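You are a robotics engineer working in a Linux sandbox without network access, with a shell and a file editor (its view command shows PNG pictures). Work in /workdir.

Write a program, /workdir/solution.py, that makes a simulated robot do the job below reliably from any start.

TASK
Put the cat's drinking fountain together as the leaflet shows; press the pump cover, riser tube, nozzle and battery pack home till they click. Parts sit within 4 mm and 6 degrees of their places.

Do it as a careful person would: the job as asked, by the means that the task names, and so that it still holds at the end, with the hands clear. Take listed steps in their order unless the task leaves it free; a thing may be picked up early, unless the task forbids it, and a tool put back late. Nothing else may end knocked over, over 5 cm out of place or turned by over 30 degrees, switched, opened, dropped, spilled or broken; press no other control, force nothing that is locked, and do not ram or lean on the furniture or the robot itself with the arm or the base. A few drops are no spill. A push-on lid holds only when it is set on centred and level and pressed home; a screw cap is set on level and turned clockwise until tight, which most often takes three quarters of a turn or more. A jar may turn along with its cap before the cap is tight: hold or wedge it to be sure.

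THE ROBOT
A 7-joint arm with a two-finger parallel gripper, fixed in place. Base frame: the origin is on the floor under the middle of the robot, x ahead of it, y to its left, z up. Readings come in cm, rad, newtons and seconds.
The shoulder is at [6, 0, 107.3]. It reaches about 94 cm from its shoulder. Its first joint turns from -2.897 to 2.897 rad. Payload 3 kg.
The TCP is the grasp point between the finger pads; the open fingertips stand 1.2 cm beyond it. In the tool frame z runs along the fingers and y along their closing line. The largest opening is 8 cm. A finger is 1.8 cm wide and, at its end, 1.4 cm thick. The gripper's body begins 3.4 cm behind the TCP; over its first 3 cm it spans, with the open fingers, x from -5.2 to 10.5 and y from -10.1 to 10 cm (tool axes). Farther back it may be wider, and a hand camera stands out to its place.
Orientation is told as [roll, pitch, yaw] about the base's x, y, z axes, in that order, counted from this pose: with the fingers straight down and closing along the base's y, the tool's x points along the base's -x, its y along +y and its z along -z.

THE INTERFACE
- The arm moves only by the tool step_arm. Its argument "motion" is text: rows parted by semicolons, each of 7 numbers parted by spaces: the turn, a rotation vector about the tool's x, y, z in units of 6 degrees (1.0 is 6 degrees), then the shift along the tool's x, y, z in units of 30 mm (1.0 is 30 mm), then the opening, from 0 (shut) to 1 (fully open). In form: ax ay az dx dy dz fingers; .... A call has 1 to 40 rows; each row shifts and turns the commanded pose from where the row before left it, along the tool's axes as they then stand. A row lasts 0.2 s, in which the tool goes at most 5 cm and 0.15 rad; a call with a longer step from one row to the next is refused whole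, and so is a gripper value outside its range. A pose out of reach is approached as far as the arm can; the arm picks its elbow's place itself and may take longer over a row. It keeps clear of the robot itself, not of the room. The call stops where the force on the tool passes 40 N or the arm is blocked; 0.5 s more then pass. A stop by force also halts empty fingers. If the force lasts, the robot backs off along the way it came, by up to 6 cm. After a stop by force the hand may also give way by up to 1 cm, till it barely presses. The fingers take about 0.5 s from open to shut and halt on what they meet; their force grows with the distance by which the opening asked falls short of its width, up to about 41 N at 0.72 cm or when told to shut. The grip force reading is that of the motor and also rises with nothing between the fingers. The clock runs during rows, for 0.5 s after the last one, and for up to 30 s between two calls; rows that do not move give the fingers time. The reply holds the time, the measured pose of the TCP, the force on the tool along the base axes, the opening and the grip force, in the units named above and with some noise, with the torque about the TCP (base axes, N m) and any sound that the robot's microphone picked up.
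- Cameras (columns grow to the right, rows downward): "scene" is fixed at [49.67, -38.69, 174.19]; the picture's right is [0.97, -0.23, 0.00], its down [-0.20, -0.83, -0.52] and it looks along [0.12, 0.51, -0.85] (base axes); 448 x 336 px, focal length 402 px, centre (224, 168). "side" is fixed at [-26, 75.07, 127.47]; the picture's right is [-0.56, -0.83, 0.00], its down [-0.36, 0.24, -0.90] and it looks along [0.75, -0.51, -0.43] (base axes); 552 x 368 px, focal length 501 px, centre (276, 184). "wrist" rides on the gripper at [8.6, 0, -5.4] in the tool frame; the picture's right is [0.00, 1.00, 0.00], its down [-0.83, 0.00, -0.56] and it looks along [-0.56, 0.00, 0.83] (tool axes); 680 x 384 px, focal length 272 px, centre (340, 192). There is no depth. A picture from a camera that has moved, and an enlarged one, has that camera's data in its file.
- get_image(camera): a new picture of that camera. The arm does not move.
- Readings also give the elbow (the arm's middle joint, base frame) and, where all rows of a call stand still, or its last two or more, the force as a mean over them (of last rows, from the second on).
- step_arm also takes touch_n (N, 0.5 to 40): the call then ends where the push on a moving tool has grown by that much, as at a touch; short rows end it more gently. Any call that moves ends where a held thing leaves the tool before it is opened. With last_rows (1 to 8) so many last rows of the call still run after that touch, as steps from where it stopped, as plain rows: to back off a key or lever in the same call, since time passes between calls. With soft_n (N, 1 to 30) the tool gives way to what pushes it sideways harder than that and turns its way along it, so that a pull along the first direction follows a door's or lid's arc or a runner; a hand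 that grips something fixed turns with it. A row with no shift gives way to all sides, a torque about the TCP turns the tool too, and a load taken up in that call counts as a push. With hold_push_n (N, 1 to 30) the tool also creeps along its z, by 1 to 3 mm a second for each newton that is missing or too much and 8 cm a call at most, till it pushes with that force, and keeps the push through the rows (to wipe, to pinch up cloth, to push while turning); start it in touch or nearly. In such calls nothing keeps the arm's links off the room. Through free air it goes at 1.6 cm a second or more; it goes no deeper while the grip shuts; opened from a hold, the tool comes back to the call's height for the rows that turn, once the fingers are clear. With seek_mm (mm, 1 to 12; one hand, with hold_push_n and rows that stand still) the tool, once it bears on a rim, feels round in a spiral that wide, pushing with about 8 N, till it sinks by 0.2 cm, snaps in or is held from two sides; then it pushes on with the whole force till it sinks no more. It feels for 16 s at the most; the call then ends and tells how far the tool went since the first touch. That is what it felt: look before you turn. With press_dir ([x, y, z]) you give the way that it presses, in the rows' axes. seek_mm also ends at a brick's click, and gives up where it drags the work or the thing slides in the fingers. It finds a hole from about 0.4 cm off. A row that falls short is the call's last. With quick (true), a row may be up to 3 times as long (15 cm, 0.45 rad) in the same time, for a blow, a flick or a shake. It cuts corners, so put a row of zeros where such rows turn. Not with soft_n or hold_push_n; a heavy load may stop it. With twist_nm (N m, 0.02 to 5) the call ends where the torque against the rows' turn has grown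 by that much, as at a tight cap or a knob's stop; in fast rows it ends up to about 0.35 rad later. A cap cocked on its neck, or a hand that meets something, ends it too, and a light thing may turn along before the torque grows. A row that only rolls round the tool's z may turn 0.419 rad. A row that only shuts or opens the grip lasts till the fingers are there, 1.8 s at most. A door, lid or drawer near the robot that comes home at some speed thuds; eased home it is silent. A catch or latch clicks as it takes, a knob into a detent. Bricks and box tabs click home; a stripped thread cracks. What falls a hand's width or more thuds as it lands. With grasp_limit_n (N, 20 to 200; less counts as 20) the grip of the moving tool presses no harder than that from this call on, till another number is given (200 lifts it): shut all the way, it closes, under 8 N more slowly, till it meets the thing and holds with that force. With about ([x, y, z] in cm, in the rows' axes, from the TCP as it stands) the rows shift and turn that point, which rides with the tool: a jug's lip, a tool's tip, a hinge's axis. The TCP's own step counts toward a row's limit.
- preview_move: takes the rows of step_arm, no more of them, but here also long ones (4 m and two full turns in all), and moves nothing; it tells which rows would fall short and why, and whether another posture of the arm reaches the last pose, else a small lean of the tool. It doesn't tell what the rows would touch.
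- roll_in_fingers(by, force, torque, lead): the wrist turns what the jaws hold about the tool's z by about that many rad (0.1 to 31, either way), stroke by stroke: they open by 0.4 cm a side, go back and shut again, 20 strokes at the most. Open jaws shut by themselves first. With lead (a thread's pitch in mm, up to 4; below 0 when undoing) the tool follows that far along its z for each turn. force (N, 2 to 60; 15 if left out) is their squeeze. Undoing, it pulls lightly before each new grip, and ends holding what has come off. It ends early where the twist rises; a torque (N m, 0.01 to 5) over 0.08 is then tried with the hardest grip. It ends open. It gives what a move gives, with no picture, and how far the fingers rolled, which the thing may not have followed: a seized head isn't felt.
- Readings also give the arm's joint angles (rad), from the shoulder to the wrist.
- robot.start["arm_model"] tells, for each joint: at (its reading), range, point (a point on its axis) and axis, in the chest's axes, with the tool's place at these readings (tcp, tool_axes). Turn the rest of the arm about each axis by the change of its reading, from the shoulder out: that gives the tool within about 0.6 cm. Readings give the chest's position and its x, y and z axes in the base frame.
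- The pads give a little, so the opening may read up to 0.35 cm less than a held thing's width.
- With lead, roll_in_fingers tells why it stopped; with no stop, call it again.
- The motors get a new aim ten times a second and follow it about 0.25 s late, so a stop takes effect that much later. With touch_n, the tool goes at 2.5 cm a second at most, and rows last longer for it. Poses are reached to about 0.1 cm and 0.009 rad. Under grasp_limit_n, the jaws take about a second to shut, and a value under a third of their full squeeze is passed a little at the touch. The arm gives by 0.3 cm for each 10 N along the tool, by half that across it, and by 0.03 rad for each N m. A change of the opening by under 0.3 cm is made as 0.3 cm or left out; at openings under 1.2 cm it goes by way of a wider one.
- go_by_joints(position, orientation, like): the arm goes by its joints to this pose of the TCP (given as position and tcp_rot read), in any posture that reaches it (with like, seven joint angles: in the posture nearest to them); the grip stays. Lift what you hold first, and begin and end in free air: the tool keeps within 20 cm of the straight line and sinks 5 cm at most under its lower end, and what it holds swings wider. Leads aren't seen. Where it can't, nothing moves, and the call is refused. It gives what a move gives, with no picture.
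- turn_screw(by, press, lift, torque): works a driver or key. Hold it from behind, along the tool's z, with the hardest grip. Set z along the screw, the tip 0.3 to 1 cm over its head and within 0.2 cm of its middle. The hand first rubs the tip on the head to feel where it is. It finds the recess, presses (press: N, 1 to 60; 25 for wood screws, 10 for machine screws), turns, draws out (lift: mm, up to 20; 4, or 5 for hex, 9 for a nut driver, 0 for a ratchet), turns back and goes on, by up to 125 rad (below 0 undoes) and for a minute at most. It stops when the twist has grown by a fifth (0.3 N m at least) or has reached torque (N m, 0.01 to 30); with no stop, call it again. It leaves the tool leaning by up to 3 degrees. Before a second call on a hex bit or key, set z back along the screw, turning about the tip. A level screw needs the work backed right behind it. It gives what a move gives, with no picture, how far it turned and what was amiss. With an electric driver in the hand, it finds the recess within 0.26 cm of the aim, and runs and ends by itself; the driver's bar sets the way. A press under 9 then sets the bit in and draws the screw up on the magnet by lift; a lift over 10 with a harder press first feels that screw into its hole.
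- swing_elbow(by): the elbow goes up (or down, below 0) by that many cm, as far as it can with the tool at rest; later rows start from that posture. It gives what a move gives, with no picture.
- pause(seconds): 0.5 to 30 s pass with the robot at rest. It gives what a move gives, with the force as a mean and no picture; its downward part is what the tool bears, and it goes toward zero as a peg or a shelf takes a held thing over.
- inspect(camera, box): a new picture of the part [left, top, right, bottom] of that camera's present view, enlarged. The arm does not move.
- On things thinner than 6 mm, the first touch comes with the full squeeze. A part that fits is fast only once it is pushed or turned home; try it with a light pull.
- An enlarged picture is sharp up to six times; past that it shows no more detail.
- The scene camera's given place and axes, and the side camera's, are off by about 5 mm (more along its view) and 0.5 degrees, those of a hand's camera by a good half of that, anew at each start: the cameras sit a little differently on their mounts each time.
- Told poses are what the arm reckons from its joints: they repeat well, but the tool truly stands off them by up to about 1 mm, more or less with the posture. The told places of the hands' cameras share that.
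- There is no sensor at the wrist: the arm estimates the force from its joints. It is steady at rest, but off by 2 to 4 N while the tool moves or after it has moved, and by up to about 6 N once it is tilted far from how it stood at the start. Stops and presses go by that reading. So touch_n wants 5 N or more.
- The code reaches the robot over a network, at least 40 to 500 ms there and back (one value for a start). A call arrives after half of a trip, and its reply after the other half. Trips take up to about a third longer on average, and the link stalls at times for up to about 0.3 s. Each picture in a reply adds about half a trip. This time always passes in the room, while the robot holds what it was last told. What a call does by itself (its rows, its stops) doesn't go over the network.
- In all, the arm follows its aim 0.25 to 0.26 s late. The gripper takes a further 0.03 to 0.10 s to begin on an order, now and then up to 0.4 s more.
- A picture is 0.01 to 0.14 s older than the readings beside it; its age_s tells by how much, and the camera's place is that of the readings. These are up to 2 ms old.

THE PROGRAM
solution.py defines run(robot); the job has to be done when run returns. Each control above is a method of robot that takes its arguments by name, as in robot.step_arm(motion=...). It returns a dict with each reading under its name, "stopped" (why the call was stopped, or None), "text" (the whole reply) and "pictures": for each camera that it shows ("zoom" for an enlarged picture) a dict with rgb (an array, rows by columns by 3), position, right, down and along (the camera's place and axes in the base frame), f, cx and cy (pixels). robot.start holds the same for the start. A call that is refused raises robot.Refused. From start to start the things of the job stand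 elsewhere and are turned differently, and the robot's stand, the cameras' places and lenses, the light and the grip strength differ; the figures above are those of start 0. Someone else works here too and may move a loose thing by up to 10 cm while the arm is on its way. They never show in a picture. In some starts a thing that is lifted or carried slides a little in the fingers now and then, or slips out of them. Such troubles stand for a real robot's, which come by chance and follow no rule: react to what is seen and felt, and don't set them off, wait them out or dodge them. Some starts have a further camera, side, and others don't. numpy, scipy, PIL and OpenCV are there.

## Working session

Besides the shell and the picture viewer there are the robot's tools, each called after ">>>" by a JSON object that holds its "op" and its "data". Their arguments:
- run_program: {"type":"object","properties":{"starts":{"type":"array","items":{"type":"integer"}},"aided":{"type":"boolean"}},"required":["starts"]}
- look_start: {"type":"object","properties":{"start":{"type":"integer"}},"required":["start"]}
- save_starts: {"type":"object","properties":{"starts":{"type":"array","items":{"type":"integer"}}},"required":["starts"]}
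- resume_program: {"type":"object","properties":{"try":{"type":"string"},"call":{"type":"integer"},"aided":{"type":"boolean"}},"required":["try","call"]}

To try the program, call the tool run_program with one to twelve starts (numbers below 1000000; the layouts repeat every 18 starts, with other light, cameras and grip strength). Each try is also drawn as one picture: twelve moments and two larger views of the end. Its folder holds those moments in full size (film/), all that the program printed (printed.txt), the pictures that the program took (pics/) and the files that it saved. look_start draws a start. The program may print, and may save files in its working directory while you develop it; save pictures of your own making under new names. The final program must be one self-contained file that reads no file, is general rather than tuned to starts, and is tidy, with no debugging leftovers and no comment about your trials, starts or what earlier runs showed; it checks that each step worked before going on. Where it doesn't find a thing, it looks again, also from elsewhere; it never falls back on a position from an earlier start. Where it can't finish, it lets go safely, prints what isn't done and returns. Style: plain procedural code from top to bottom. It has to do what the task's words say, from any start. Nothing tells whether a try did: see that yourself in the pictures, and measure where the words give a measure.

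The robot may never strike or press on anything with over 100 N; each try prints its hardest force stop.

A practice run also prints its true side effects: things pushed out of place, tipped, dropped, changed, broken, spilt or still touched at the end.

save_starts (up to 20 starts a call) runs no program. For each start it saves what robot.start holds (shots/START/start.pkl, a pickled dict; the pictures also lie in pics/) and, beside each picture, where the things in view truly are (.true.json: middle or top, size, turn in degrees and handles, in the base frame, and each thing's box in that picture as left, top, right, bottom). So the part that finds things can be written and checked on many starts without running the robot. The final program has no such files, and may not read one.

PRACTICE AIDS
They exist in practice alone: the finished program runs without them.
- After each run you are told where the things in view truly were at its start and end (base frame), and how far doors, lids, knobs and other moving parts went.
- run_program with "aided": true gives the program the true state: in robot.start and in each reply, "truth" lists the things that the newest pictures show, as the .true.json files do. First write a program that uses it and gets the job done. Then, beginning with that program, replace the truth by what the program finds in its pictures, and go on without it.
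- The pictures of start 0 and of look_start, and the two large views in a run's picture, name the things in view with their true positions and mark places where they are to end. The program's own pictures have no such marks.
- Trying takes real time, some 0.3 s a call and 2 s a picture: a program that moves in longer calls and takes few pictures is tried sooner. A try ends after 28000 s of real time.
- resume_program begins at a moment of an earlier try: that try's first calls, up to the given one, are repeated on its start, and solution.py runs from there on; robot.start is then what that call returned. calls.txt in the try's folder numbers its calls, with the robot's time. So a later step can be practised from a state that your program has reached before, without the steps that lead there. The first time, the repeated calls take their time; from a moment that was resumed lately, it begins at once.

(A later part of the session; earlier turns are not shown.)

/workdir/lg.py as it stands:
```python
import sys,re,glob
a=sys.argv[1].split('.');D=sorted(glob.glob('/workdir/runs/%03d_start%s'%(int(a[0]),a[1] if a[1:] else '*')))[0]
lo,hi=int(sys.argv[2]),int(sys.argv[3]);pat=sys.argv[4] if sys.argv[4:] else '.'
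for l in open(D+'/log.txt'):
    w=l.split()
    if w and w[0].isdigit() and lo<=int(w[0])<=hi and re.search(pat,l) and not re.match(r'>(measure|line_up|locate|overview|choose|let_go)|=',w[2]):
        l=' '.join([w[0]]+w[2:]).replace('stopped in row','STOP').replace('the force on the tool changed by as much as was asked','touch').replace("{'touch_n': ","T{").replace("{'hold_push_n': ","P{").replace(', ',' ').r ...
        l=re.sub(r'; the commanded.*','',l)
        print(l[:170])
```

>>> {"op": "run_program", "data": {"starts": [8,9,10,12,14,15,16,17], "aided": true}}

```text
start 8: the program ran to its end; ended at 773 s after 524 calls; force stops 0; side effects: none; picture: runs/063_start8/film.png
truly, at the start (base frame, cm): cat fountain bowl middle [72.6, 22.7, 78.2], turned 179.0 degrees; fountain pump middle [61.7, 39.2, 75.3], turned 68.0 degrees; impeller middle [55.0, 33.9, 75.3], turned -166.0 degrees; foam sleeve middle [44.7, 57.7, 75.7], turned -77.0 degrees; filter basket middle [61.1, 63.9, 75.7], turned -74.0 degrees; carbon filter middle [77.7, 4.3, 74.8], turned -19.0 degrees; carbon filter middle [66.2, 8.5, 74.8], turned 121.0 degrees; carbon filter middle [59.9, -7.2, 74.8], turned 77.0 degrees; steel drinking dish middle [84.2, -12.5, 75.1], turned -97.0 degrees; flower spout middle [53.5, 11.4, 74.8], turned 0.0 degrees; pump cover middle [57.0, 23.2, 75.6], turned 151.0 degrees; riser tube middle [77.8, 36.6, 74.9], turned -175.0 degrees; nozzle middle [61.4, -18.6, 74.8], turned -39.0 degrees; battery pack middle [54.1, 2.3, 75.0], turned -71.0 degrees; small drying block middle [52.8, 50.5, 74.8], turned -90.0 degrees
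truly, at the end (base frame, cm): cat fountain bowl middle [72.6, 22.7, 78.2], turned 179.0 degrees; fountain pump middle [74.5, 22.7, 76.3], turned 53.0 degrees; impeller middle [74.5, 22.6, 77.1], turned 179.0 degrees; foam sleeve middle [74.4, 22.7, 76.7], turned -119.0 degrees; filter basket middle [74.5, 22.7, 81.1], turned -61.0 degrees; carbon filter middle [74.4, 18.2, 80.5], turned -64.0 degrees; carbon filter middle [78.4, 24.9, 80.5], turned 127.0 degrees; carbon filter middle [70.7, 25.0, 80.5], turned -118.0 degrees; steel drinking dish middle [74.4, 22.7, 82.8], turned -67.0 degrees; flower spout middle [74.5, 22.7, 84.7], turned -28.0 degrees; pump cover middle [74.5, 22.7, 78.4], turned 135.0 degrees; riser tube middle [74.5, 22.7, 82.7], turned -28.0 degrees; nozzle middle [74.5, 22.7, 86.5], turned -9.0 degrees; battery pack middle [64.0, 22.8, 78.1], turned 0.0 degrees; fountain leaflet middle [96.6, 31.4, 87.3], turned -86.0 degrees; small drying block middle [52.8, 50.5, 74.8], turned -90.0 degrees
The riser: no free spot on the table can be reached.
While getting clear: no free spot on the table can be reached.
The fountain is put together.
calls 524 pics 110 cpu 69 t 773.1

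start 9: the program ran to its end; ended at 681 s after 499 calls; force stops 0; side effects: none; picture: runs/063_start9/film.png
truly, at the start (base frame, cm): cat fountain bowl middle [58.9, -26.9, 78.2], turned -93.0 degrees; fountain pump middle [32.6, -14.1, 75.3], turned 125.0 degrees; impeller middle [29.2, 0.7, 75.3], turned 50.0 degrees; foam sleeve middle [42.1, 10.2, 75.7], turned 150.0 degrees; filter basket middle [60.1, -2.8, 75.7], turned -159.0 degrees; carbon filter middle [33.2, -38.6, 74.8], turned -101.0 degrees; carbon filter middle [32.0, -28.1, 74.8], turned -143.0 degrees; carbon filter middle [36.4, -58.9, 74.8], turned 70.0 degrees; steel drinking dish middle [61.7, -52.0, 75.1], turned -86.0 degrees; flower spout middle [32.0, -48.9, 74.8], turned -166.0 degrees; pump cover middle [43.9, -14.0, 75.6], turned 93.0 degrees; riser tube middle [40.6, 19.9, 74.9], turned 57.0 degrees; nozzle middle [44.7, -34.8, 74.8], turned -144.0 degrees; battery pack middle [41.5, -45.1, 75.0], turned -9.0 degrees; small drying block middle [37.8, 0.5, 74.8], turned -90.0 degrees; fountain leaflet middle [83.0, -29.0, 87.3], turned -89.0 degrees
truly, at the end (base frame, cm): cat fountain bowl middle [58.9, -26.9, 78.2], turned -93.0 degrees; fountain pump middle [59.0, -25.0, 76.3], turned 124.0 degrees; impeller middle [59.0, -25.0, 77.1], turned 27.0 degrees; foam sleeve middle [59.1, -25.1, 76.7], turned 136.0 degrees; filter basket middle [59.0, -25.0, 81.1], turned 147.0 degrees; carbon filter middle [63.5, -25.2, 80.6], turned -44.0 degrees; carbon filter middle [56.5, -28.8, 80.5], turned 139.0 degrees; carbon filter middle [56.9, -21.0, 80.6], turned -112.0 degrees; steel drinking dish middle [59.0, -25.0, 82.8], turned -59.0 degrees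; flower spout middle [59.0, -25.0, 84.7], turned -169.0 degrees; pump cover middle [59.0, -25.0, 78.4], turned 74.0 degrees; riser tube middle [59.0, -25.0, 82.7], turned -62.0 degrees; nozzle middle [59.0, -25.0, 86.4], turned -161.0 degrees; battery pack middle [58.5, -35.5, 78.1], turned 87.0 degrees; fountain leaflet middle [83.0, -29.0, 87.3], turned -89.0 degrees
The fountain is put together.
calls 499 pics 108 cpu 53 t 681.2

start 10: the program ran to its end; ended at 1102 s after 668 calls; force stops 1, the hardest at 40 N; side effects: none; picture: runs/063_start10/film.png
truly, at the start (base frame, cm): cat fountain bowl middle [48.4, -27.4, 78.2], turned -97.0 degrees; fountain pump middle [63.6, -27.8, 75.3], turned 83.0 degrees; impeller middle [61.7, -7.3, 75.3], turned -50.0 degrees; foam sleeve middle [45.8, 17.3, 75.7], turned 9.0 degrees; filter basket middle [62.1, 10.8, 75.7], turned 38.0 degrees; carbon filter middle [33.8, -35.2, 74.8], turned 19.0 degrees; carbon filter middle [37.3, -44.2, 74.8], turned -56.0 degrees; carbon filter middle [42.5, -52.0, 74.8], turned -86.0 degrees; steel drinking dish middle [57.2, -60.9, 75.1], turned -84.0 degrees; flower spout middle [41.1, -59.8, 74.8], turned -48.0 degrees; pump cover middle [49.4, -4.8, 75.6], turned -49.0 degrees; riser tube middle [35.6, -13.0, 74.9], turned 90.0 degrees; nozzle middle [45.8, -76.5, 74.8], turned -106.0 degrees; battery pack middle [53.6, -43.7, 75.0], turned -25.0 degrees; small drying block middle [37.8, -4.5, 74.8], turned -90.0 degrees
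truly, at the end (base frame, cm): cat fountain bowl middle [48.4, -27.4, 78.2], turned -97.0 degrees; fountain pump middle [48.6, -25.7, 76.3], turned -78.0 degrees; impeller middle [48.5, -25.7, 77.1], turned -75.0 degrees; foam sleeve middle [48.7, -25.7, 76.7], turned -57.0 degrees; filter basket middle [48.6, -25.7, 81.1], turned 22.0 degrees; carbon filter middle [53.0, -26.3, 80.5], turned 26.0 degrees; carbon filter middle [45.7, -29.2, 80.5], turned -118.0 degrees; carbon filter middle [46.9, -21.6, 80.5], turned 85.0 degrees; steel drinking dish middle [48.5, -25.7, 82.8], turned -78.0 degrees; flower spout middle [48.6, -25.7, 84.7], turned -25.0 degrees; pump cover middle [48.6, -25.7, 78.4], turned -79.0 degrees; riser tube middle [48.6, -25.7, 82.7], turned 9.0 degrees; nozzle middle [48.6, -25.7, 86.5], turned -82.0 degrees; battery pack middle [47.3, -36.0, 78.1], turned 83.0 degrees; fountain leaflet middle [82.0, -29.8, 87.3], turned -86.0 degrees; small drying block middle [37.8, -4.5, 74.8], turned -90.0 degrees
The riser: it slipped out of the fingers.
BUG Refused('it found no way there; nothing moved')
BUG Refused('it found no way there; nothing moved')
The riser: it found no way there; nothing moved.
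BUG Refused('it found no way there; nothing moved')
While getting clear: it found no way there; nothing moved.
The battery: it slipped out of the fingers.
The fountain is put together.
calls 668 pics 145 cpu 106 t 1101.7

start 12: the program ran to its end; ended at 629 s after 537 calls; force stops 0; side effects: none; picture: runs/063_start12/film.png
truly, at the start (base frame, cm): cat fountain bowl middle [19.1, 66.3, 78.2], turned 106.0 degrees; fountain pump middle [29.7, 46.2, 75.3], turned 36.0 degrees; impeller middle [-21.9, 62.2, 75.3], turned -161.0 degrees; foam sleeve middle [15.8, 43.3, 75.7], turned 81.0 degrees; filter basket middle [-3.4, 70.8, 75.7], turned -5.0 degrees; carbon filter middle [47.1, 50.4, 74.8], turned 61.0 degrees; carbon filter middle [35.1, 57.1, 74.8], turned -126.0 degrees; carbon filter middle [73.1, 47.5, 74.8], turned -140.0 degrees; steel drinking dish middle [62.2, 65.0, 75.1], turned 85.0 degrees; flower spout middle [61.1, 46.7, 74.8], turned -117.0 degrees; pump cover middle [-18.7, 52.6, 75.6], turned 17.0 degrees; riser tube middle [0.9, 53.5, 74.9], turned -118.0 degrees; nozzle middle [13.0, 49.8, 74.8], turned -55.0 degrees; battery pack middle [37.8, 66.3, 75.0], turned 102.0 degrees; small drying block middle [-0.5, 47.8, 74.8], turned 0.0 degrees
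truly, at the end (base frame, cm): cat fountain bowl middle [19.1, 66.3, 78.2], turned 106.0 degrees; fountain pump middle [19.6, 64.5, 76.3], turned 69.0 degrees; impeller middle [19.6, 64.5, 77.1], turned -175.0 degrees; foam sleeve middle [19.6, 64.6, 76.7], turned 105.0 degrees; filter basket middle [19.7, 64.5, 81.1], turned -14.0 degrees; carbon filter middle [15.3, 63.3, 80.6], turned -149.0 degrees; carbon filter middle [20.9, 68.8, 80.5], turned -172.0 degrees; carbon filter middle [22.9, 61.4, 80.5], turned -34.0 degrees; steel drinking dish middle [19.7, 64.5, 82.8], turned 132.0 degrees; flower spout middle [19.7, 64.5, 84.7], turned -98.0 degrees; pump cover middle [19.6, 64.5, 78.4], turned -24.0 degrees; riser tube middle [19.6, 64.5, 82.7], turned 47.0 degrees; nozzle middle [19.7, 64.5, 86.5], turned -54.0 degrees; battery pack middle [16.8, 74.6, 78.1], turned -75.0 degrees; fountain leaflet middle [17.4, 91.7, 87.3], turned 3.0 degrees; small drying block middle [-0.5, 47.8, 74.8], turned 0.0 degrees
The fountain is put together.
calls 537 pics 118 cpu 68 t 628.5

start 14: the program ran to its end; ended at 750 s after 569 calls; force stops 1, the hardest at 40 N; side effects: none; picture: runs/063_start14/film.png
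truly, at the start (base frame, cm): cat fountain bowl middle [17.7, 59.9, 78.2], turned 86.0 degrees; fountain pump middle [7.1, 45.4, 75.3], turned 179.0 degrees; impeller middle [17.5, 42.5, 75.3], turned -91.0 degrees; foam sleeve middle [0.4, 57.9, 75.7], turned -119.0 degrees; filter basket middle [-18.3, 76.0, 75.7], turned 27.0 degrees; carbon filter middle [40.4, 47.3, 74.8], turned 76.0 degrees; carbon filter middle [31.3, 39.6, 74.8], turned -160.0 degrees; carbon filter middle [66.4, 61.2, 74.8], turned -70.0 degrees; steel drinking dish middle [46.7, 64.1, 75.1], turned 85.0 degrees; flower spout middle [63.8, 41.3, 74.8], turned 33.0 degrees; pump cover middle [0.3, 67.1, 75.6], turned 102.0 degrees; riser tube middle [10.3, 36.6, 74.9], turned 169.0 degrees; nozzle middle [25.1, 43.1, 74.8], turned 5.0 degrees; battery pack middle [50.6, 48.4, 75.0], turned 5.0 degrees; small drying block middle [-5.5, 42.8, 74.8], turned 0.0 degrees; fountain leaflet middle [21.9, 86.4, 87.3], turned -3.0 degrees
truly, at the end (base frame, cm): cat fountain bowl middle [17.8, 59.9, 78.2], turned 86.0 degrees; fountain pump middle [17.7, 58.1, 76.3], turned 174.0 degrees; impeller middle [17.7, 58.1, 77.1], turned -77.0 degrees; foam sleeve middle [17.6, 58.1, 76.7], turned -80.0 degrees; filter basket middle [17.8, 58.1, 81.1], turned -33.0 degrees; carbon filter middle [20.3, 61.9, 80.5], turned 73.0 degrees; carbon filter middle [13.3, 58.4, 80.5], turned -59.0 degrees; carbon filter middle [19.9, 54.1, 80.5], turned 21.0 degrees; steel drinking dish middle [17.8, 58.2, 82.8], turned 107.0 degrees; flower spout middle [17.7, 58.1, 84.7], turned 89.0 degrees; pump cover middle [17.7, 58.1, 78.4], turned 79.0 degrees; riser tube middle [17.7, 58.1, 82.7], turned 25.0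 degrees; nozzle middle [17.7, 58.1, 86.5], turned 15.0 degrees; battery pack middle [18.4, 68.5, 78.1], turned -95.0 degrees; fountain leaflet middle [21.9, 86.4, 87.3], turned -3.0 degrees; small drying block middle [-5.5, 42.8, 74.8], turned 0.0 degrees
The basket: it slipped out of the fingers.
The filter: its seat is not where it was.
The fountain is put together.
calls 569 pics 120 cpu 61 t 749.4

start 15: the program ran to its end; ended at 1594 s after 1066 calls; force stops 1, the hardest at 40 N; side effects: none; picture: runs/063_start15/film.png
truly, at the start (base frame, cm): cat fountain bowl middle [42.2, 51.1, 78.2], turned -38.0 degrees; fountain pump middle [13.5, 47.5, 75.3], turned 5.0 degrees; impeller middle [46.9, 68.7, 75.3], turned -152.0 degrees; foam sleeve middle [7.9, 62.2, 75.7], turned -19.0 degrees; filter basket middle [25.5, 81.0, 75.7], turned -24.0 degrees; carbon filter middle [55.0, 22.1, 74.8], turned -50.0 degrees; carbon filter middle [42.6, 27.6, 74.8], turned -164.0 degrees; carbon filter middle [72.8, 17.2, 74.8], turned -75.0 degrees; steel drinking dish middle [81.5, 32.2, 75.1], turned 12.0 degrees; flower spout middle [53.5, 62.7, 74.8], turned -33.0 degrees; pump cover middle [31.2, 62.7, 75.6], turned 72.0 degrees; riser tube middle [26.0, 48.9, 74.9], turned -54.0 degrees; nozzle middle [30.4, 36.2, 74.8], turned 86.0 degrees; battery pack middle [59.2, 37.5, 75.0], turned -132.0 degrees; small drying block middle [15.8, 58.9, 74.8], turned -45.0 degrees
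truly, at the end (base frame, cm): cat fountain bowl middle [51.7, 53.0, 78.2], turned -50.0 degrees; fountain pump middle [58.0, 9.5, 75.9], turned -130.0 degrees; impeller middle [57.3, 10.1, 75.8], turned -136.0 degrees; foam sleeve middle [50.4, 54.4, 76.7], turned -84.0 degrees; filter basket middle [25.5, 81.0, 75.7], turned -24.0 degrees; carbon filter middle [55.7, 22.3, 74.8], turned -47.0 degrees; carbon filter middle [42.6, 27.6, 74.8], turned -164.0 degrees; carbon filter middle [72.8, 17.2, 74.8], turned -75.0 degrees; steel drinking dish middle [81.5, 32.2, 75.1], turned 12.0 degrees; flower spout middle [55.1, 64.6, 74.8], turned -1.0 degrees; pump cover middle [56.4, 11.0, 76.0], turned -127.0 degrees; riser tube middle [53.4, 13.8, 76.1], turned 42.0 degrees; nozzle middle [30.4, 36.2, 74.8], turned 86.0 degrees; battery pack middle [59.2, 37.5, 75.0], turned -132.0 degrees
The riser: it does not seem to sit home.
The riser: it is not to be found.
The riser: it is not in the fingers as it should be.
While getting clear: something is in the way.
The riser: it does not seem to sit home.
The riser: something is in the way.
The riser: it is no longer where it was.
BUG Refused('it found no way there; nothing moved')
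BUG Refused('it found no way there; nothing moved')
The riser: it found no way there; nothing moved.
BUG Refused('it found no way there; nothing moved')
While getting clear: it found no way there; nothing moved.
Not fitted: riser, basket, filter, filter, filter, dish, flower, nozzle, battery.
calls 1066 pics 267 cpu 321 t 1594.3

start 16: the program ran to its end; ended at 1116 s after 810 calls; force stops 1, the hardest at 40 N; side effects: none; picture: runs/063_start16/film.png
truly, at the start (base frame, cm): cat fountain bowl middle [20.5, 48.2, 78.2], turned 2.0 degrees; fountain pump middle [1.7, 40.3, 75.3], turned 88.0 degrees; impeller middle [2.3, 50.2, 75.3], turned -93.0 degrees; foam sleeve middle [2.3, 57.6, 75.7], turned 85.0 degrees; filter basket middle [-14.5, 53.0, 75.7], turned -35.0 degrees; carbon filter middle [13.2, 64.3, 74.8], turned -50.0 degrees; carbon filter middle [54.2, 39.3, 74.8], turned 121.0 degrees; carbon filter middle [20.5, 34.0, 74.8], turned -72.0 degrees; steel drinking dish middle [55.5, 63.5, 75.1], turned 56.0 degrees; flower spout middle [45.2, 45.8, 74.8], turned 113.0 degrees; pump cover middle [-17.6, 32.8, 75.6], turned 157.0 degrees; riser tube middle [10.0, 32.5, 74.9], turned 92.0 degrees; nozzle middle [28.4, 65.9, 74.8], turned -154.0 degrees; battery pack middle [36.7, 32.9, 75.0], turned 172.0 degrees; small drying block middle [-5.5, 37.8, 74.8], turned 0.0 degrees; fountain leaflet middle [16.3, 80.1, 87.3], turned -3.0 degrees
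truly, at the end (base frame, cm): cat fountain bowl middle [20.5, 48.2, 78.2], turned 2.0 degrees; fountain pump middle [18.6, 48.1, 76.3], turned 75.0 degrees; impeller middle [18.6, 48.0, 77.1], turned -166.0 degrees; foam sleeve middle [18.7, 48.1, 76.7], turned 60.0 degrees; filter basket middle [-14.5, 53.0, 75.7], turned -35.0 degrees; carbon filter middle [13.2, 64.3, 74.8], turned -50.0 degrees; carbon filter middle [54.2, 39.3, 74.8], turned 121.0 degrees; carbon filter middle [20.5, 34.0, 74.8], turned -72.0 degrees; steel drinking dish middle [55.5, 63.5, 75.1], turned 56.0 degrees; flower spout middle [45.2, 45.8, 74.8], turned 113.0 degrees; pump cover middle [18.6, 48.1, 78.4], turned 98.0 degrees; riser tube middle [18.6, 48.1, 82.7], turned -46.0 degrees; nozzle middle [28.4, 65.9, 74.8], turned -154.0 degrees; battery pack middle [36.7, 32.9, 75.0], turned 172.0 degrees; fountain leaflet middle [16.3, 80.1, 87.3], turned -3.0 degrees; small drying block middle [-5.5, 37.8, 74.8], turned 0.0 degrees
The riser: it does not seem to sit home.
The riser: it does not seem to sit home.
The riser: it does not seem to sit home.
The riser: it does not seem to sit home.
The riser: it does not seem to sit home.
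The riser: it does not seem to sit home.
The riser: it does not seem to sit home.
The riser: it does not seem to sit home.
The riser: it does not seem to sit home.
The riser: it does not seem to sit home.
The riser: it does not seem to sit home.
The riser: it does not seem to sit home.
Not fitted: riser, basket, filter, filter, filter, dish, flower, nozzle, battery.
calls 810 pics 127 cpu 156 t 1115.7

start 17: the program ran to its end; ended at 635 s after 506 calls; force stops 0; side effects: none; picture: runs/063_start17/film.png
truly, at the start (base frame, cm): cat fountain bowl middle [23.1, 46.6, 78.2], turned 65.0 degrees; fountain pump middle [33.1, 64.2, 75.3], turned -9.0 degrees; impeller middle [-0.6, 77.6, 75.3], turned 65.0 degrees; foam sleeve middle [12.8, 75.6, 75.7], turned -39.0 degrees; filter basket middle [-16.2, 68.3, 75.7], turned -130.0 degrees; carbon filter middle [36.8, 72.4, 74.8], turned -41.0 degrees; carbon filter middle [66.2, 43.6, 74.8], turned 154.0 degrees; carbon filter middle [41.1, 43.4, 74.8], turned -103.0 degrees; steel drinking dish middle [51.0, 69.5, 75.1], turned -3.0 degrees; flower spout middle [65.8, 56.7, 74.8], turned -57.0 degrees; pump cover middle [1.7, 65.5, 75.6], turned -117.0 degrees; riser tube middle [-9.6, 52.7, 74.9], turned 45.0 degrees; nozzle middle [56.9, 57.1, 74.8], turned -28.0 degrees; battery pack middle [28.1, 71.4, 75.0], turned -148.0 degrees; small drying block middle [-0.5, 47.8, 74.8], turned 0.0 degrees
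truly, at the end (base frame, cm): cat fountain bowl middle [23.1, 46.6, 78.2], turned 64.0 degrees; fountain pump middle [22.3, 45.0, 76.3], turned 8.0 degrees; impeller middle [22.3, 45.0, 77.1], turned 47.0 degrees; foam sleeve middle [22.4, 45.0, 76.7], turned -63.0 degrees; filter basket middle [22.2, 45.0, 81.1], turned -177.0 degrees; carbon filter middle [26.0, 47.4, 80.6], turned 144.0 degrees; carbon filter middle [22.4, 40.4, 80.5], turned -142.0 degrees; steel drinking dish middle [22.2, 44.9, 82.8], turned -14.0 degrees; flower spout middle [22.3, 45.0, 84.7], turned -38.0 degrees; pump cover middle [22.3, 45.0, 78.4], turned -148.0 degrees; riser tube middle [22.3, 45.0, 82.7], turned 4.0 degrees; nozzle middle [22.3, 45.0, 86.5], turned -9.0 degrees; battery pack middle [26.8, 54.4, 78.1], turned -116.0 degrees; small drying block middle [-0.5, 47.8, 74.8], turned 0.0 degrees; fountain leaflet middle [21.9, 92.7, 87.3], turned -4.0 degrees
The battery: no free spot on the table can be reached.
While getting clear: no free spot on the table can be reached.
The fountain is put together.
calls 506 pics 111 cpu 61 t 634.5
```

```bash
cd /workdir; python3 rep.py 63 | cut -c1-260; cat > lq.sh <<'E'
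#!/bin/bash
# compact log
python3 /workdir/lg.py $1 $2 $3 | grep -vE "preview|>pose_in|>overview" | sed -e 's/ Q .*//' | awk '!/step [0-9]+ \[.* w (7\.9|8\.0)/' | cut -c1-${4:-150}
E
chmod +x lq.sh; grep -n ">bring_home riser" runs/063_start16/log.txt | head -3;  grep -n ">bring_home riser" runs/063_start15/log.txt | head
```

```text
== 063_start8 ['The fountain is put together.', 'calls 524 pics 110 cpu 69 t 773.1']
   159 riser put_down 173! no free spot on the table can be reached put_down 174! no free spot on the table can be reached 
   184 riser examine put_down 
   214 riser examine L 
   484 battery examine L 
== 063_start9 ['The fountain is put together.', 'calls 499 pics 108 cpu 53 t 681.2']
   63 impeller put_down 
   86 impeller examine L 
== 063_start10 ['The fountain is put together.', 'calls 668 pics 145 cpu 106 t 1101.7']
   154 riser 168! it slipped out of the fingers 
   173 riser hunt examine put_down REFUSED 207!BUG solution.py", line 772, in unwind|    note(job.robot.go_ put_down REFUSED 210!BUG solution.py", line 772, in unwind|    note(job.robot.go_ 
   224 riser examine put_down 
   253 riser examine put_down 
   282 riser examine L 
   383 filter L seek 
   441 dish L seek 
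   495 nozzle put_down 
   572 battery examine put_down 
   600 battery 611! it slipped out of the fingers 
   617 battery hunt examine L 
== 063_start12 ['The fountain is put together.', 'calls 537 pics 118 cpu 68 t 628.5']
   356 dish L seek 
   469 battery examine put_down 
   499 battery examine L seek 
== 063_start14 ['The fountain is put together.', 'calls 569 pics 120 cpu 61 t 749.4']
   231 basket 247! it slipped out of the fingers 
   252 basket hunt examine L work_down 
   347 filter L 365! its seat is not where it was put_down 
   384 filter examine L 
   500 battery  
== 063_start15 ['Not fitted: riser, basket, filter, filter, filter, dish, flower, nozzle, battery.', 'calls 1066 pics 267 cpu 321 t 1594.3']
   64 impeller put_down 
   88 impeller examine L 
   205 riser examine put_down 
   234 riser L 269! it does not seem to sit home 
   274 riser examine hunt examine examine hunt examine examine survey hunt hunt hunt examine hunt examine examine hunt THUD@418 hunt hunt hunt hunt 
   467 riser hunt hunt survey hunt examine L 566! it is not in the fingers as it should be put_down 572! something is in the way 
   582 riser examine hunt examine hunt survey hunt examine examine L 724! it does not seem to sit home 
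   738 riser examine 762! something is in the way put_down 
   779 riser examine 791! it is no longer where it was 
   797 riser hunt examine put_down 
   836 riser hunt examine put_down 
   885 riser hunt examine put_down 
   930 riser hunt examine put_down 
   976 riser examine hunt examine put_down REFUSED 1016!BUG solution.py", line 772, in unwind|    note(job.robot.go_ put_down REFUSED 1019!BUG solution.py", line 772, in unwind|    note(job.robot.go_ 
   1033 riser examine put_down 
== 063_start16 ['Not fitted: riser, basket, filter, filter, filter, dish, flower, nozzle, battery.', 'calls 810 pics 127 cpu 156 t 1115.7']
   173 riser examine put_down 
   203 riser examine L 259! it does not seem to sit home 
   264 riser examine hunt examine L seek 325! it does not seem to sit home 
   330 riser examine 364! it does not seem to sit home 
   369 riser examine 413! it does not seem to sit home 
   418 riser examine 464! it does not seem to sit home 
   469 riser examine 511! it does not seem to sit home 
   516 riser examine 560! it does not seem to sit home 
   565 riser examine 608! it does not seem to sit home 
   613 riser examine 659! it does not seem to sit home 
   664 riser examine 710! it does not seem to sit home 
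   715 riser examine 758! it does not seem to sit home 
   763 riser examine 807! it does not seem to sit home 
== 063_start17 ['The fountain is put together.', 'calls 506 pics 111 cpu 61 t 634.5']
   413 battery put_down 426! no free spot on the table can be reached put_down 427! no free spot on the table can be reached 
   437 battery examine put_down 
   467 battery examine L seek 
349: 249  295.7   >bring_home riser
417: 306  387.6   >bring_home riser
472: 348  456.9  >bring_home riser
370: 257  318.9   >bring_home riser
782: 707 1030.8   >bring_home riser
```

```bash
cd /workdir && ./lq.sh 63.16 218 365 | awk '!/ w (1\.9|2\.0)[0-9]* 0\.[0-9]/'
```

```text
218 step 1 [38.54 58.57 80.44] [0.002 -0.002 1.047] F [0.5 -0.1 0.8] w 1.34 27.1
218 >find_flats
221 step 1 [38.57 58.56 80.6] [0.002 0.0 1.15] F [-1.1 -0.4 0.5] w 1.34 26.8 STOP 1: the force on the tool passed its limit at 40 N (the readings are 
224 step 1 [38.57 58.56 80.6] [0.002 -0.002 1.253] F [0.3 0.0 0.5] w 1.34 26.7
227 step 1 [38.53 58.56 80.6] [0.002 0.0 1.36] F [-0.8 0.4 1.0] w 1.34 27.1
230 step 1 [38.58 58.56 80.6] [0.002 0.0 1.468] F [-0.5 -1.0 0.2] w 1.34 26.8
233 step 1 [38.55 58.57 80.61] [0.002 0.0 1.569] F [-1.0 -0.7 -1.2] w 1.34 27.0
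236 step 1 [38.54 58.59 80.62] [0.0 0.0 1.679] F [-2.0 -1.9 -0.7] w 1.34 26.7
239 step 1 [38.57 58.58 80.63] [0.0 0.0 1.781] F [-0.5 0.5 -1.0] w 1.34 27.3
242 step 1 [38.56 58.59 80.64] [0.0 0.0 1.89] F [0.1 -0.5 -0.5] w 1.3 26.9
243 step 3 [38.55 58.6 83.08] [0.0 0.0 1.89] F [-1.0 -0.1 -2.6] w 1.3 26.8
243 >insert riser
245 step 2 [38.53 58.54 90.86] [0.0 0.0 1.89] F [0.4 -1.0 -0.5] w 1.3 26.9
246 step 6 [18.66 48.15 90.8] [0.0 -0.005 1.34] F [0.5 -1.0 -1.7] w 1.3 26.6
247 step 6 T{8} [18.63 48.16 88.01] [0.002 -0.004 1.34] F [-0.7 0.3 0.7] w 1.3 27.3
248 fit#52 riser q0.84 d [0.05 0.03 0.17] [-0.2 0.1 0 ] ERR [0.01 -0.03 0.07] tilt 0.2/0
248 fit#52 cover q0.71 d [ 0.06 -0.04 0 ] [ 0 0 -0.] ERR [-0.05 -0.05 0.05] tilt 0.0/0
249 step 1 [18.65 48.15 87.5] [0.0 -0.004 1.34] F [0.7 -0.1 0.8] w 1.3 27.0
249 >bring_home riser
250 step 10 T{6} [18.71 48.14 85.65] [0.002 -0.004 1.34] F [-0.9 -0.6 3.2] w 1.31 26.8
251 step 10 P{12} [18.69 48.21 85.59] [0.0 0.0 1.34] F [-1.6 -3.4 13.5] w 1.31 26.9
252 step 10 P{17} [18.71 48.18 85.51] [0.0 0.003 1.34] F [-1.4 -4.7 16.8] w 1.31 27.2 snap
253 step 1 [18.7 48.13 85.52] [0.002 0.0 1.34] F [-0.7 -1.6 9.9] w 1.31 27.0
254 step 1 [18.67 48.09 85.52] [0.002 -0.005 1.341] F [-0.4 0.6 1.4] w 1.31 26.5
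255 step 1 [18.67 48.09 85.55] [0.002 -0.005 1.341] F [-0.4 1.4 1.3] w 2.61 0.2
256 step 3 [18.68 48.04 87.98] [0.002 -0.005 1.341] F [0.0 0.0 -3.4] w 2.61 0.0
257 step 2 [18.68 48.04 91.99] [0.002 -0.005 1.341] F [0.1 -0.2 -0.6] w 2.61 0.2
257 >check_seated riser
259 fit#53 riser q0.03 d [ 0.45 -0.04 0.09] [ 0.3 1.4 0 ] ERR [-7.51 1.89 -0.83] tilt 1.4/40
259 ! it does not seem to sit home
259 ! it does not seem to sit home
259 >get_clear
261 >check_bowl
264 fit#54 bowl q0.71 d [-0.04 -0.12 0 ] [0 0 0.] ERR [-0.08 -0.12 -0.0] tilt 0.0/0
264 >examine riser
273 fit#57 riser q0.19 d [-1.8 0.93 -0.6 ] [ 12.3 36.8 -29.8] ERR [-7.39 1.52 -2.24] tilt 38.3/40
273 >hunt riser
282 >colour_peaks riser
282 peaks [[27.69 46.09 84.7 ]]
282 >examine riser
292 fit#63 riser q0.75 d [-3.35 0.66 -0.2 ] [ 9.4 39.4 -2.8] ERR [-0.01 -0.08 0.0] tilt 40.5/40
292 >advance riser
293 grip True ([28.41 45.67 85.7 0.69 0.14 -0.0 -1.17] (2.9 1.4))
293 >pick riser
294 step 23 [28.33 45.66 91.02] [0.176 0.689 0.009] F [1.2 1.1 1.2] w 2.94 0.0
295 step 1 [28.31 45.67 90.69] [0.18 0.687 0.012] F [1.5 0.3 1.6] w 2.94 0.1
296 fit#64 riser q0.81 d [ 0.01 -0.02 0 ] [ 0 0 -0.2] ERR [-0.0 -0.1 0.0] tilt 40.5/40
297 step 1 [28.37 45.63 88.64] [0.18 0.688 0.014] F [0.5 0.6 2.1] w 2.94 0.0
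298 step 6 T{7} [28.45 45.62 85.65] [0.179 0.687 0.012] F [0.8 0.6 2.1] w 2.94 0.0
299 step 1 [28.45 45.62 85.65] [0.179 0.687 0.012] F [0.9 0.7 2.1] w 1.39 27.5
300 step 3 [28.35 45.53 88.07] [0.178 0.687 0.012] F [1.5 0.2 -1.8] w 1.39 27.1
300 >insert riser
302 step 1 [28.31 45.54 90.05] [0.178 0.686 0.012] F [1.0 1.5 0.2] w 1.39 27.3
303 step 12 [18.71 48.21 90.03] [0.002 -0.002 1.342] F [1.3 -0.9 -1.5] w 1.39 27.1
304 step 4 T{8} [18.74 48.24 88.15] [0.003 -0.001 1.341] F [-0.8 0.7 0.9] w 1.39 26.9
305 fit#65 riser q0.80 d [ 0.01 0.01 -0.01] [-0.2 -0.1 0 ] ERR [-0.01 -0.13 0.04] tilt 0.4/1
305 fit#65 cover q0.28 d [0.07 0.33 0 ] [0 0 -0.] ERR [0.02 0.18 -2.75] tilt 0.0/1
306 step 1 [18.72 48.22 87.47] [-0.003 0.003 1.341] F [0.8 -0.1 0.3] w 1.39 27.3
306 >bring_home riser
307 step 10 T{6} [18.68 48.29 86.98] [-0.003 0.003 1.341] F [-0.1 -1.4 0.1] w 1.39 27.0 STOP 5: touch
308 step 8 T{6} [18.7 48.24 86.97] [-0.004 0.0 1.34] F [-0.1 -0.4 1.1] w 1.39 27.2 STOP 3: touch
309 step 10 P{10 'seek_mm': 3} [18.7 48.04 85.39] [0.005 0.007 1.337] F [-2.5 -0.4 1.0] w 1.39 26.1 STOP 10: it sank and bears again or is held from t
310 step 10 P{12} [18.72 48.09 85.34] [0.003 0.005 1.337] F [-1.2 -2.2 10.8] w 1.39 26.6
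311 step 10 P{17} [18.76 48.15 85.36] [0.005 0.004 1.337] F [-0.6 -2.1 16.2] w 1.39 27.2
312 step 10 P{22} [18.76 48.19 85.35] [0.004 0.0 1.337] F [-0.4 -2.8 22.3] w 1.39 27.5
313 step 10 P{26} [18.74 48.22 85.34] [0.002 -0.005 1.337] F [-0.7 -1.6 25.5] w 1.39 26.6
314 step 10 P{30} [18.76 48.24 85.33] [0.004 -0.005 1.337] F [-1.8 -2.0 29.9] w 1.39 26.7
315 step 10 P{30} [18.75 48.24 85.33] [0.004 -0.007 1.337] F [-0.9 -0.8 29.7] w 1.39 27.1
316 step 10 P{30} [18.74 48.24 85.32] [0.004 -0.007 1.337] F [-1.3 -1.7 28.8] w 1.39 27.0
317 step 1 [18.63 48.13 85.32] [0.007 -0.007 1.338] F [-0.2 2.6 13.0] w 1.39 27.0
318 step 1 [18.62 48.05 85.33] [0.005 -0.003 1.339] F [-0.2 3.0 6.9] w 1.39 27.3
319 step 1 [18.62 48.03 85.33] [0.005 -0.001 1.339] F [0.2 3.3 2.3] w 1.39 26.9
320 step 1 [18.6 48.03 85.32] [0.003 -0.001 1.34] F [-0.1 1.8 0.0] w 2.69 0.2
321 step 3 [18.64 47.89 87.69] [0.009 0.005 1.34] F [-1.1 -0.4 -2.0] w 2.69 0.0
322 step 1 [18.62 48.01 87.84] [0.003 -0.002 1.341] F [-0.8 0.3 -0.5] w 2.69 0.1
323 step 2 [18.63 48.02 91.91] [0.003 -0.004 1.339] F [-0.1 1.2 -1.5] w 2.69 0.0
323 >check_seated riser
325 fit#66 riser q0.82 d [-0.08 -0.19 0 ] [-0.2 0.2 0 ] ERR [-0.01 -0.02 -0.02] tilt 0.3/0
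325 ! it does not seem to sit home
325 ! it does not seem to sit home
325 >get_clear
327 >check_bowl
330 fit#67 bowl q0.74 d [-0.01 -0.16 0 ] [0 0 0.] ERR [-0.05 -0.17 -0.0] tilt 0.0/0
330 >examine riser
339 fit#70 riser q0.63 d [0 0.01 -0.05] [-0.1 0.2 0 ] ERR [-0.0 -0.01 -0.06] tilt 0.2/0
339 >advance riser
340 grip True ([18.61 48.0 85.39 0.0 0.0 -0.0 -0.27] (2.9 1.4))
340 >pick riser
341 step 16 [18.63 47.92 90.28] [0.002 0.0 1.047] F [-0.5 1.7 1.2] w 2.93 0.0
342 fit#71 riser q0.75 d [-0.01 0.03 0 ] [0 0 0.] ERR [-0.01 0.02 -0.06] tilt 0.2/0
343 step 1 [18.6 47.98 88.32] [0.002 0.002 1.051] F [-1.0 -0.2 1.0] w 2.93 0.2
344 step 6 T{7} [18.64 47.95 85.34] [0.002 0.003 1.051] F [-0.5 0.4 0.0] w 2.93 0.1
345 step 1 [18.64 47.95 85.35] [0.002 0.003 1.051] F [-0.6 0.3 0.0] w 1.39 27.4
345 >find_flats
348 step 1 [18.62 47.95 85.34] [0.002 0.004 1.154] F [0.2 0.1 1.6] w 1.36 27.0
348 >bring_home riser
349 step 1 T{6} [18.61 48.06 85.4] [0.0 0.003 1.051] F [0.2 -0.1 -0.3] w 1.36 27.8
350 step 10 P{12} [18.66 48.18 85.32] [0.0 0.002 1.052] F [-0.2 -2.8 12.5] w 1.36 27.0
351 step 10 P{17} [18.7 48.21 85.32] [0.002 0.002 1.052] F [-1.3 -3.0 17.3] w 1.36 26.6
352 step 10 P{22} [18.67 48.23 85.31] [0.002 -0.002 1.052] F [-0.5 -3.5 24.3] w 1.36 26.9
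353 step 10 P{26} [18.7 48.23 85.31] [0.004 -0.005 1.053] F [-0.8 -2.3 26.2] w 1.36 26.8
354 step 10 P{30} [18.73 48.22 85.3] [0.004 -0.009 1.052] F [-0.1 -1.7 30.4] w 1.34 26.6
355 step 10 P{30} [18.72 48.23 85.3] [0.004 -0.009 1.052] F [0.0 -1.6 30.3] w 1.34 26.8
356 step 10 P{30} [18.71 48.23 85.3] [0.004 -0.009 1.052] F [0.1 -1.8 30.5] w 1.34 27.7
357 step 1 [18.64 48.09 85.29] [0.0 -0.01 1.052] F [0.7 2.4 11.3] w 1.34 27.5
358 step 1 [18.59 48.03 85.3] [-0.002 -0.007 1.053] F [1.8 1.9 6.5] w 1.34 27.1
359 step 1 [18.6 47.95 85.28] [-0.002 -0.005 1.053] F [1.0 2.8 1.7] w 1.34 27.2
360 step 1 [18.61 47.81 85.28] [0.002 0.002 1.053] F [-0.1 1.8 0.5] w 2.66 0.0
361 step 3 [18.6 47.83 87.7] [0.002 0.002 1.053] F [-0.1 -0.2 -1.0] w 2.66 0.1
362 step 2 [18.68 47.89 91.78] [0.002 0.002 1.053] F [0.0 -0.1 -1.6] w 2.66 0.1
362 >check_seated riser
364 fit#72 riser q0.79 d [-0.07 -0.17 0 ] [-0.2 0.3 0 ] ERR [-0.0 -0.0 -0.02] tilt 0.3/0
364 ! it does not seem to sit home
364 ! it does not seem to sit home
364 >get_clear
```

```bash
cd /workdir && ./lq.sh 63.15 236 290 | awk '!/ w (1\.9|2\.0)[0-9]* 0\.[0-9]/'
```

```text
238 fit#55 riser q0.78 d [0.04 0.03 0 ] [ 0 0 -0.] ERR [-0.09 -0.11 -0.01] tilt 0.0/0
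238 >advance riser
239 grip True ([60.21 9.49 80.44 0.0 0.0 -0.0 -0.0] (2.9 1.4))
239 >pick riser
240 step 4 [60.16 9.58 85.42] [0.002 0.004 0.176] F [0.7 -0.1 1.3] w 2.91 0.2
241 fit#56 riser q0.77 d [ 0.03 -0.08 0 ] [ 0 0 -0.] ERR [-0.06 -0.2 -0.01] tilt 0.0/0
242 step 1 [60.22 9.55 83.37] [0.002 0.004 0.176] F [0.0 0.4 1.6] w 2.91 0.0
243 step 6 T{7} [60.24 9.51 80.38] [0.002 0.004 0.174] F [1.1 -0.8 1.5] w 2.91 0.0
244 step 1 [60.26 9.52 80.59] [-0.002 -0.007 0.175] F [-0.3 0.3 6.2] w 1.35 28.0
244 >find_flats
247 step 1 [60.31 9.55 80.57] [-0.002 -0.005 0.278] F [-0.7 0.2 0.7] w 1.32 27.8 STOP 1: the force on the tool passed its limit at 40 N (the readings 
250 step 1 [60.38 9.51 80.56] [-0.002 -0.007 0.38] F [0.5 1.4 0.2] w 1.32 28.1
251 step 3 [60.35 9.54 83.11] [-0.002 -0.007 0.38] F [-0.2 0.6 0.6] w 1.32 27.7
251 >insert riser
253 step 2 [60.3 9.55 90.99] [0.0 -0.009 0.379] F [0.2 0.4 -0.6] w 1.32 27.8
254 step 12 [40.75 52.04 90.94] [-0.002 -0.006 1.176] F [0.5 -0.1 0.2] w 1.32 28.1
255 step 6 T{8} [40.72 52.05 88.1] [0.0 -0.006 1.176] F [0.5 1.0 1.7] w 1.32 27.9
256 fit#57 riser q0.83 d [-0.01 -0.12 -0.05] [ 1. -0.2 0 ] ERR [0.05 -0.31 -0.1] tilt 1.0/1
256 fit#57 cover q0.75 d [-0.02 -0.03 0 ] [0 0 0.] ERR [0.1 -0.27 -0.01] tilt 0.0/0
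257 step 1 [40.71 52.05 87.43] [0.012 -0.004 1.178] F [-0.7 1.2 1.4] w 1.32 28.1
257 >bring_home riser
258 step 10 T{6} [40.71 52.03 85.56] [0.011 -0.005 1.176] F [0.9 -0.1 3.0] w 1.32 27.9
259 step 10 P{12} [40.73 52.06 85.52] [0.009 -0.007 1.176] F [0.7 -1.0 11.1] w 1.32 28.1
260 step 10 P{17} [40.76 52.07 85.43] [0.014 -0.004 1.178] F [-0.2 -1.8 16.3] w 1.32 27.8 snap
261 step 1 [40.75 52.04 85.44] [0.014 -0.005 1.176] F [1.5 -0.4 8.2] w 1.32 28.4
262 step 1 [40.73 52.02 85.45] [0.014 -0.007 1.176] F [1.8 0.3 4.9] w 1.32 27.9
263 step 1 [40.72 52.04 85.46] [0.012 -0.005 1.176] F [2.0 -0.4 3.4] w 1.32 28.2
264 step 1 [40.73 51.99 85.45] [0.011 -0.007 1.177] F [1.0 -0.8 3.6] w 2.58 0.2
265 step 3 [40.66 51.98 87.8] [0.012 -0.005 1.176] F [0.8 0.4 -1.3] w 2.61 0.1
266 step 1 [40.7 52.06 87.98] [0.012 -0.005 1.176] F [0.6 0.5 -1.1] w 2.61 0.1
267 step 2 [40.74 52.04 91.98] [0.014 -0.005 1.176] F [-0.3 0.0 -0.9] w 2.61 0.0
267 >check_seated riser
269 fit#58 riser q0.13 d [-0.25 0.19 0.14] [-1.9 -1. 0 ] ERR [2.78 -1.16 -6.55] tilt 2.2/1
269 ! it does not seem to sit home
269 ! it does not seem to sit home
269 >get_clear
271 >check_bowl
274 fit#59 bowl q0.51 d [-0.13 0.03 0 ] [0 0 0.] ERR [0.02 -0.17 -0.06] tilt 0.0/0
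274 >examine riser
283 fit#62 riser q0.21 d [ 1.34 0.28 -0.16] [ 56.4 16.8 -166.4] ERR [-3.51 4.57 -12.44] tilt 38.9/2
283 >hunt riser
```

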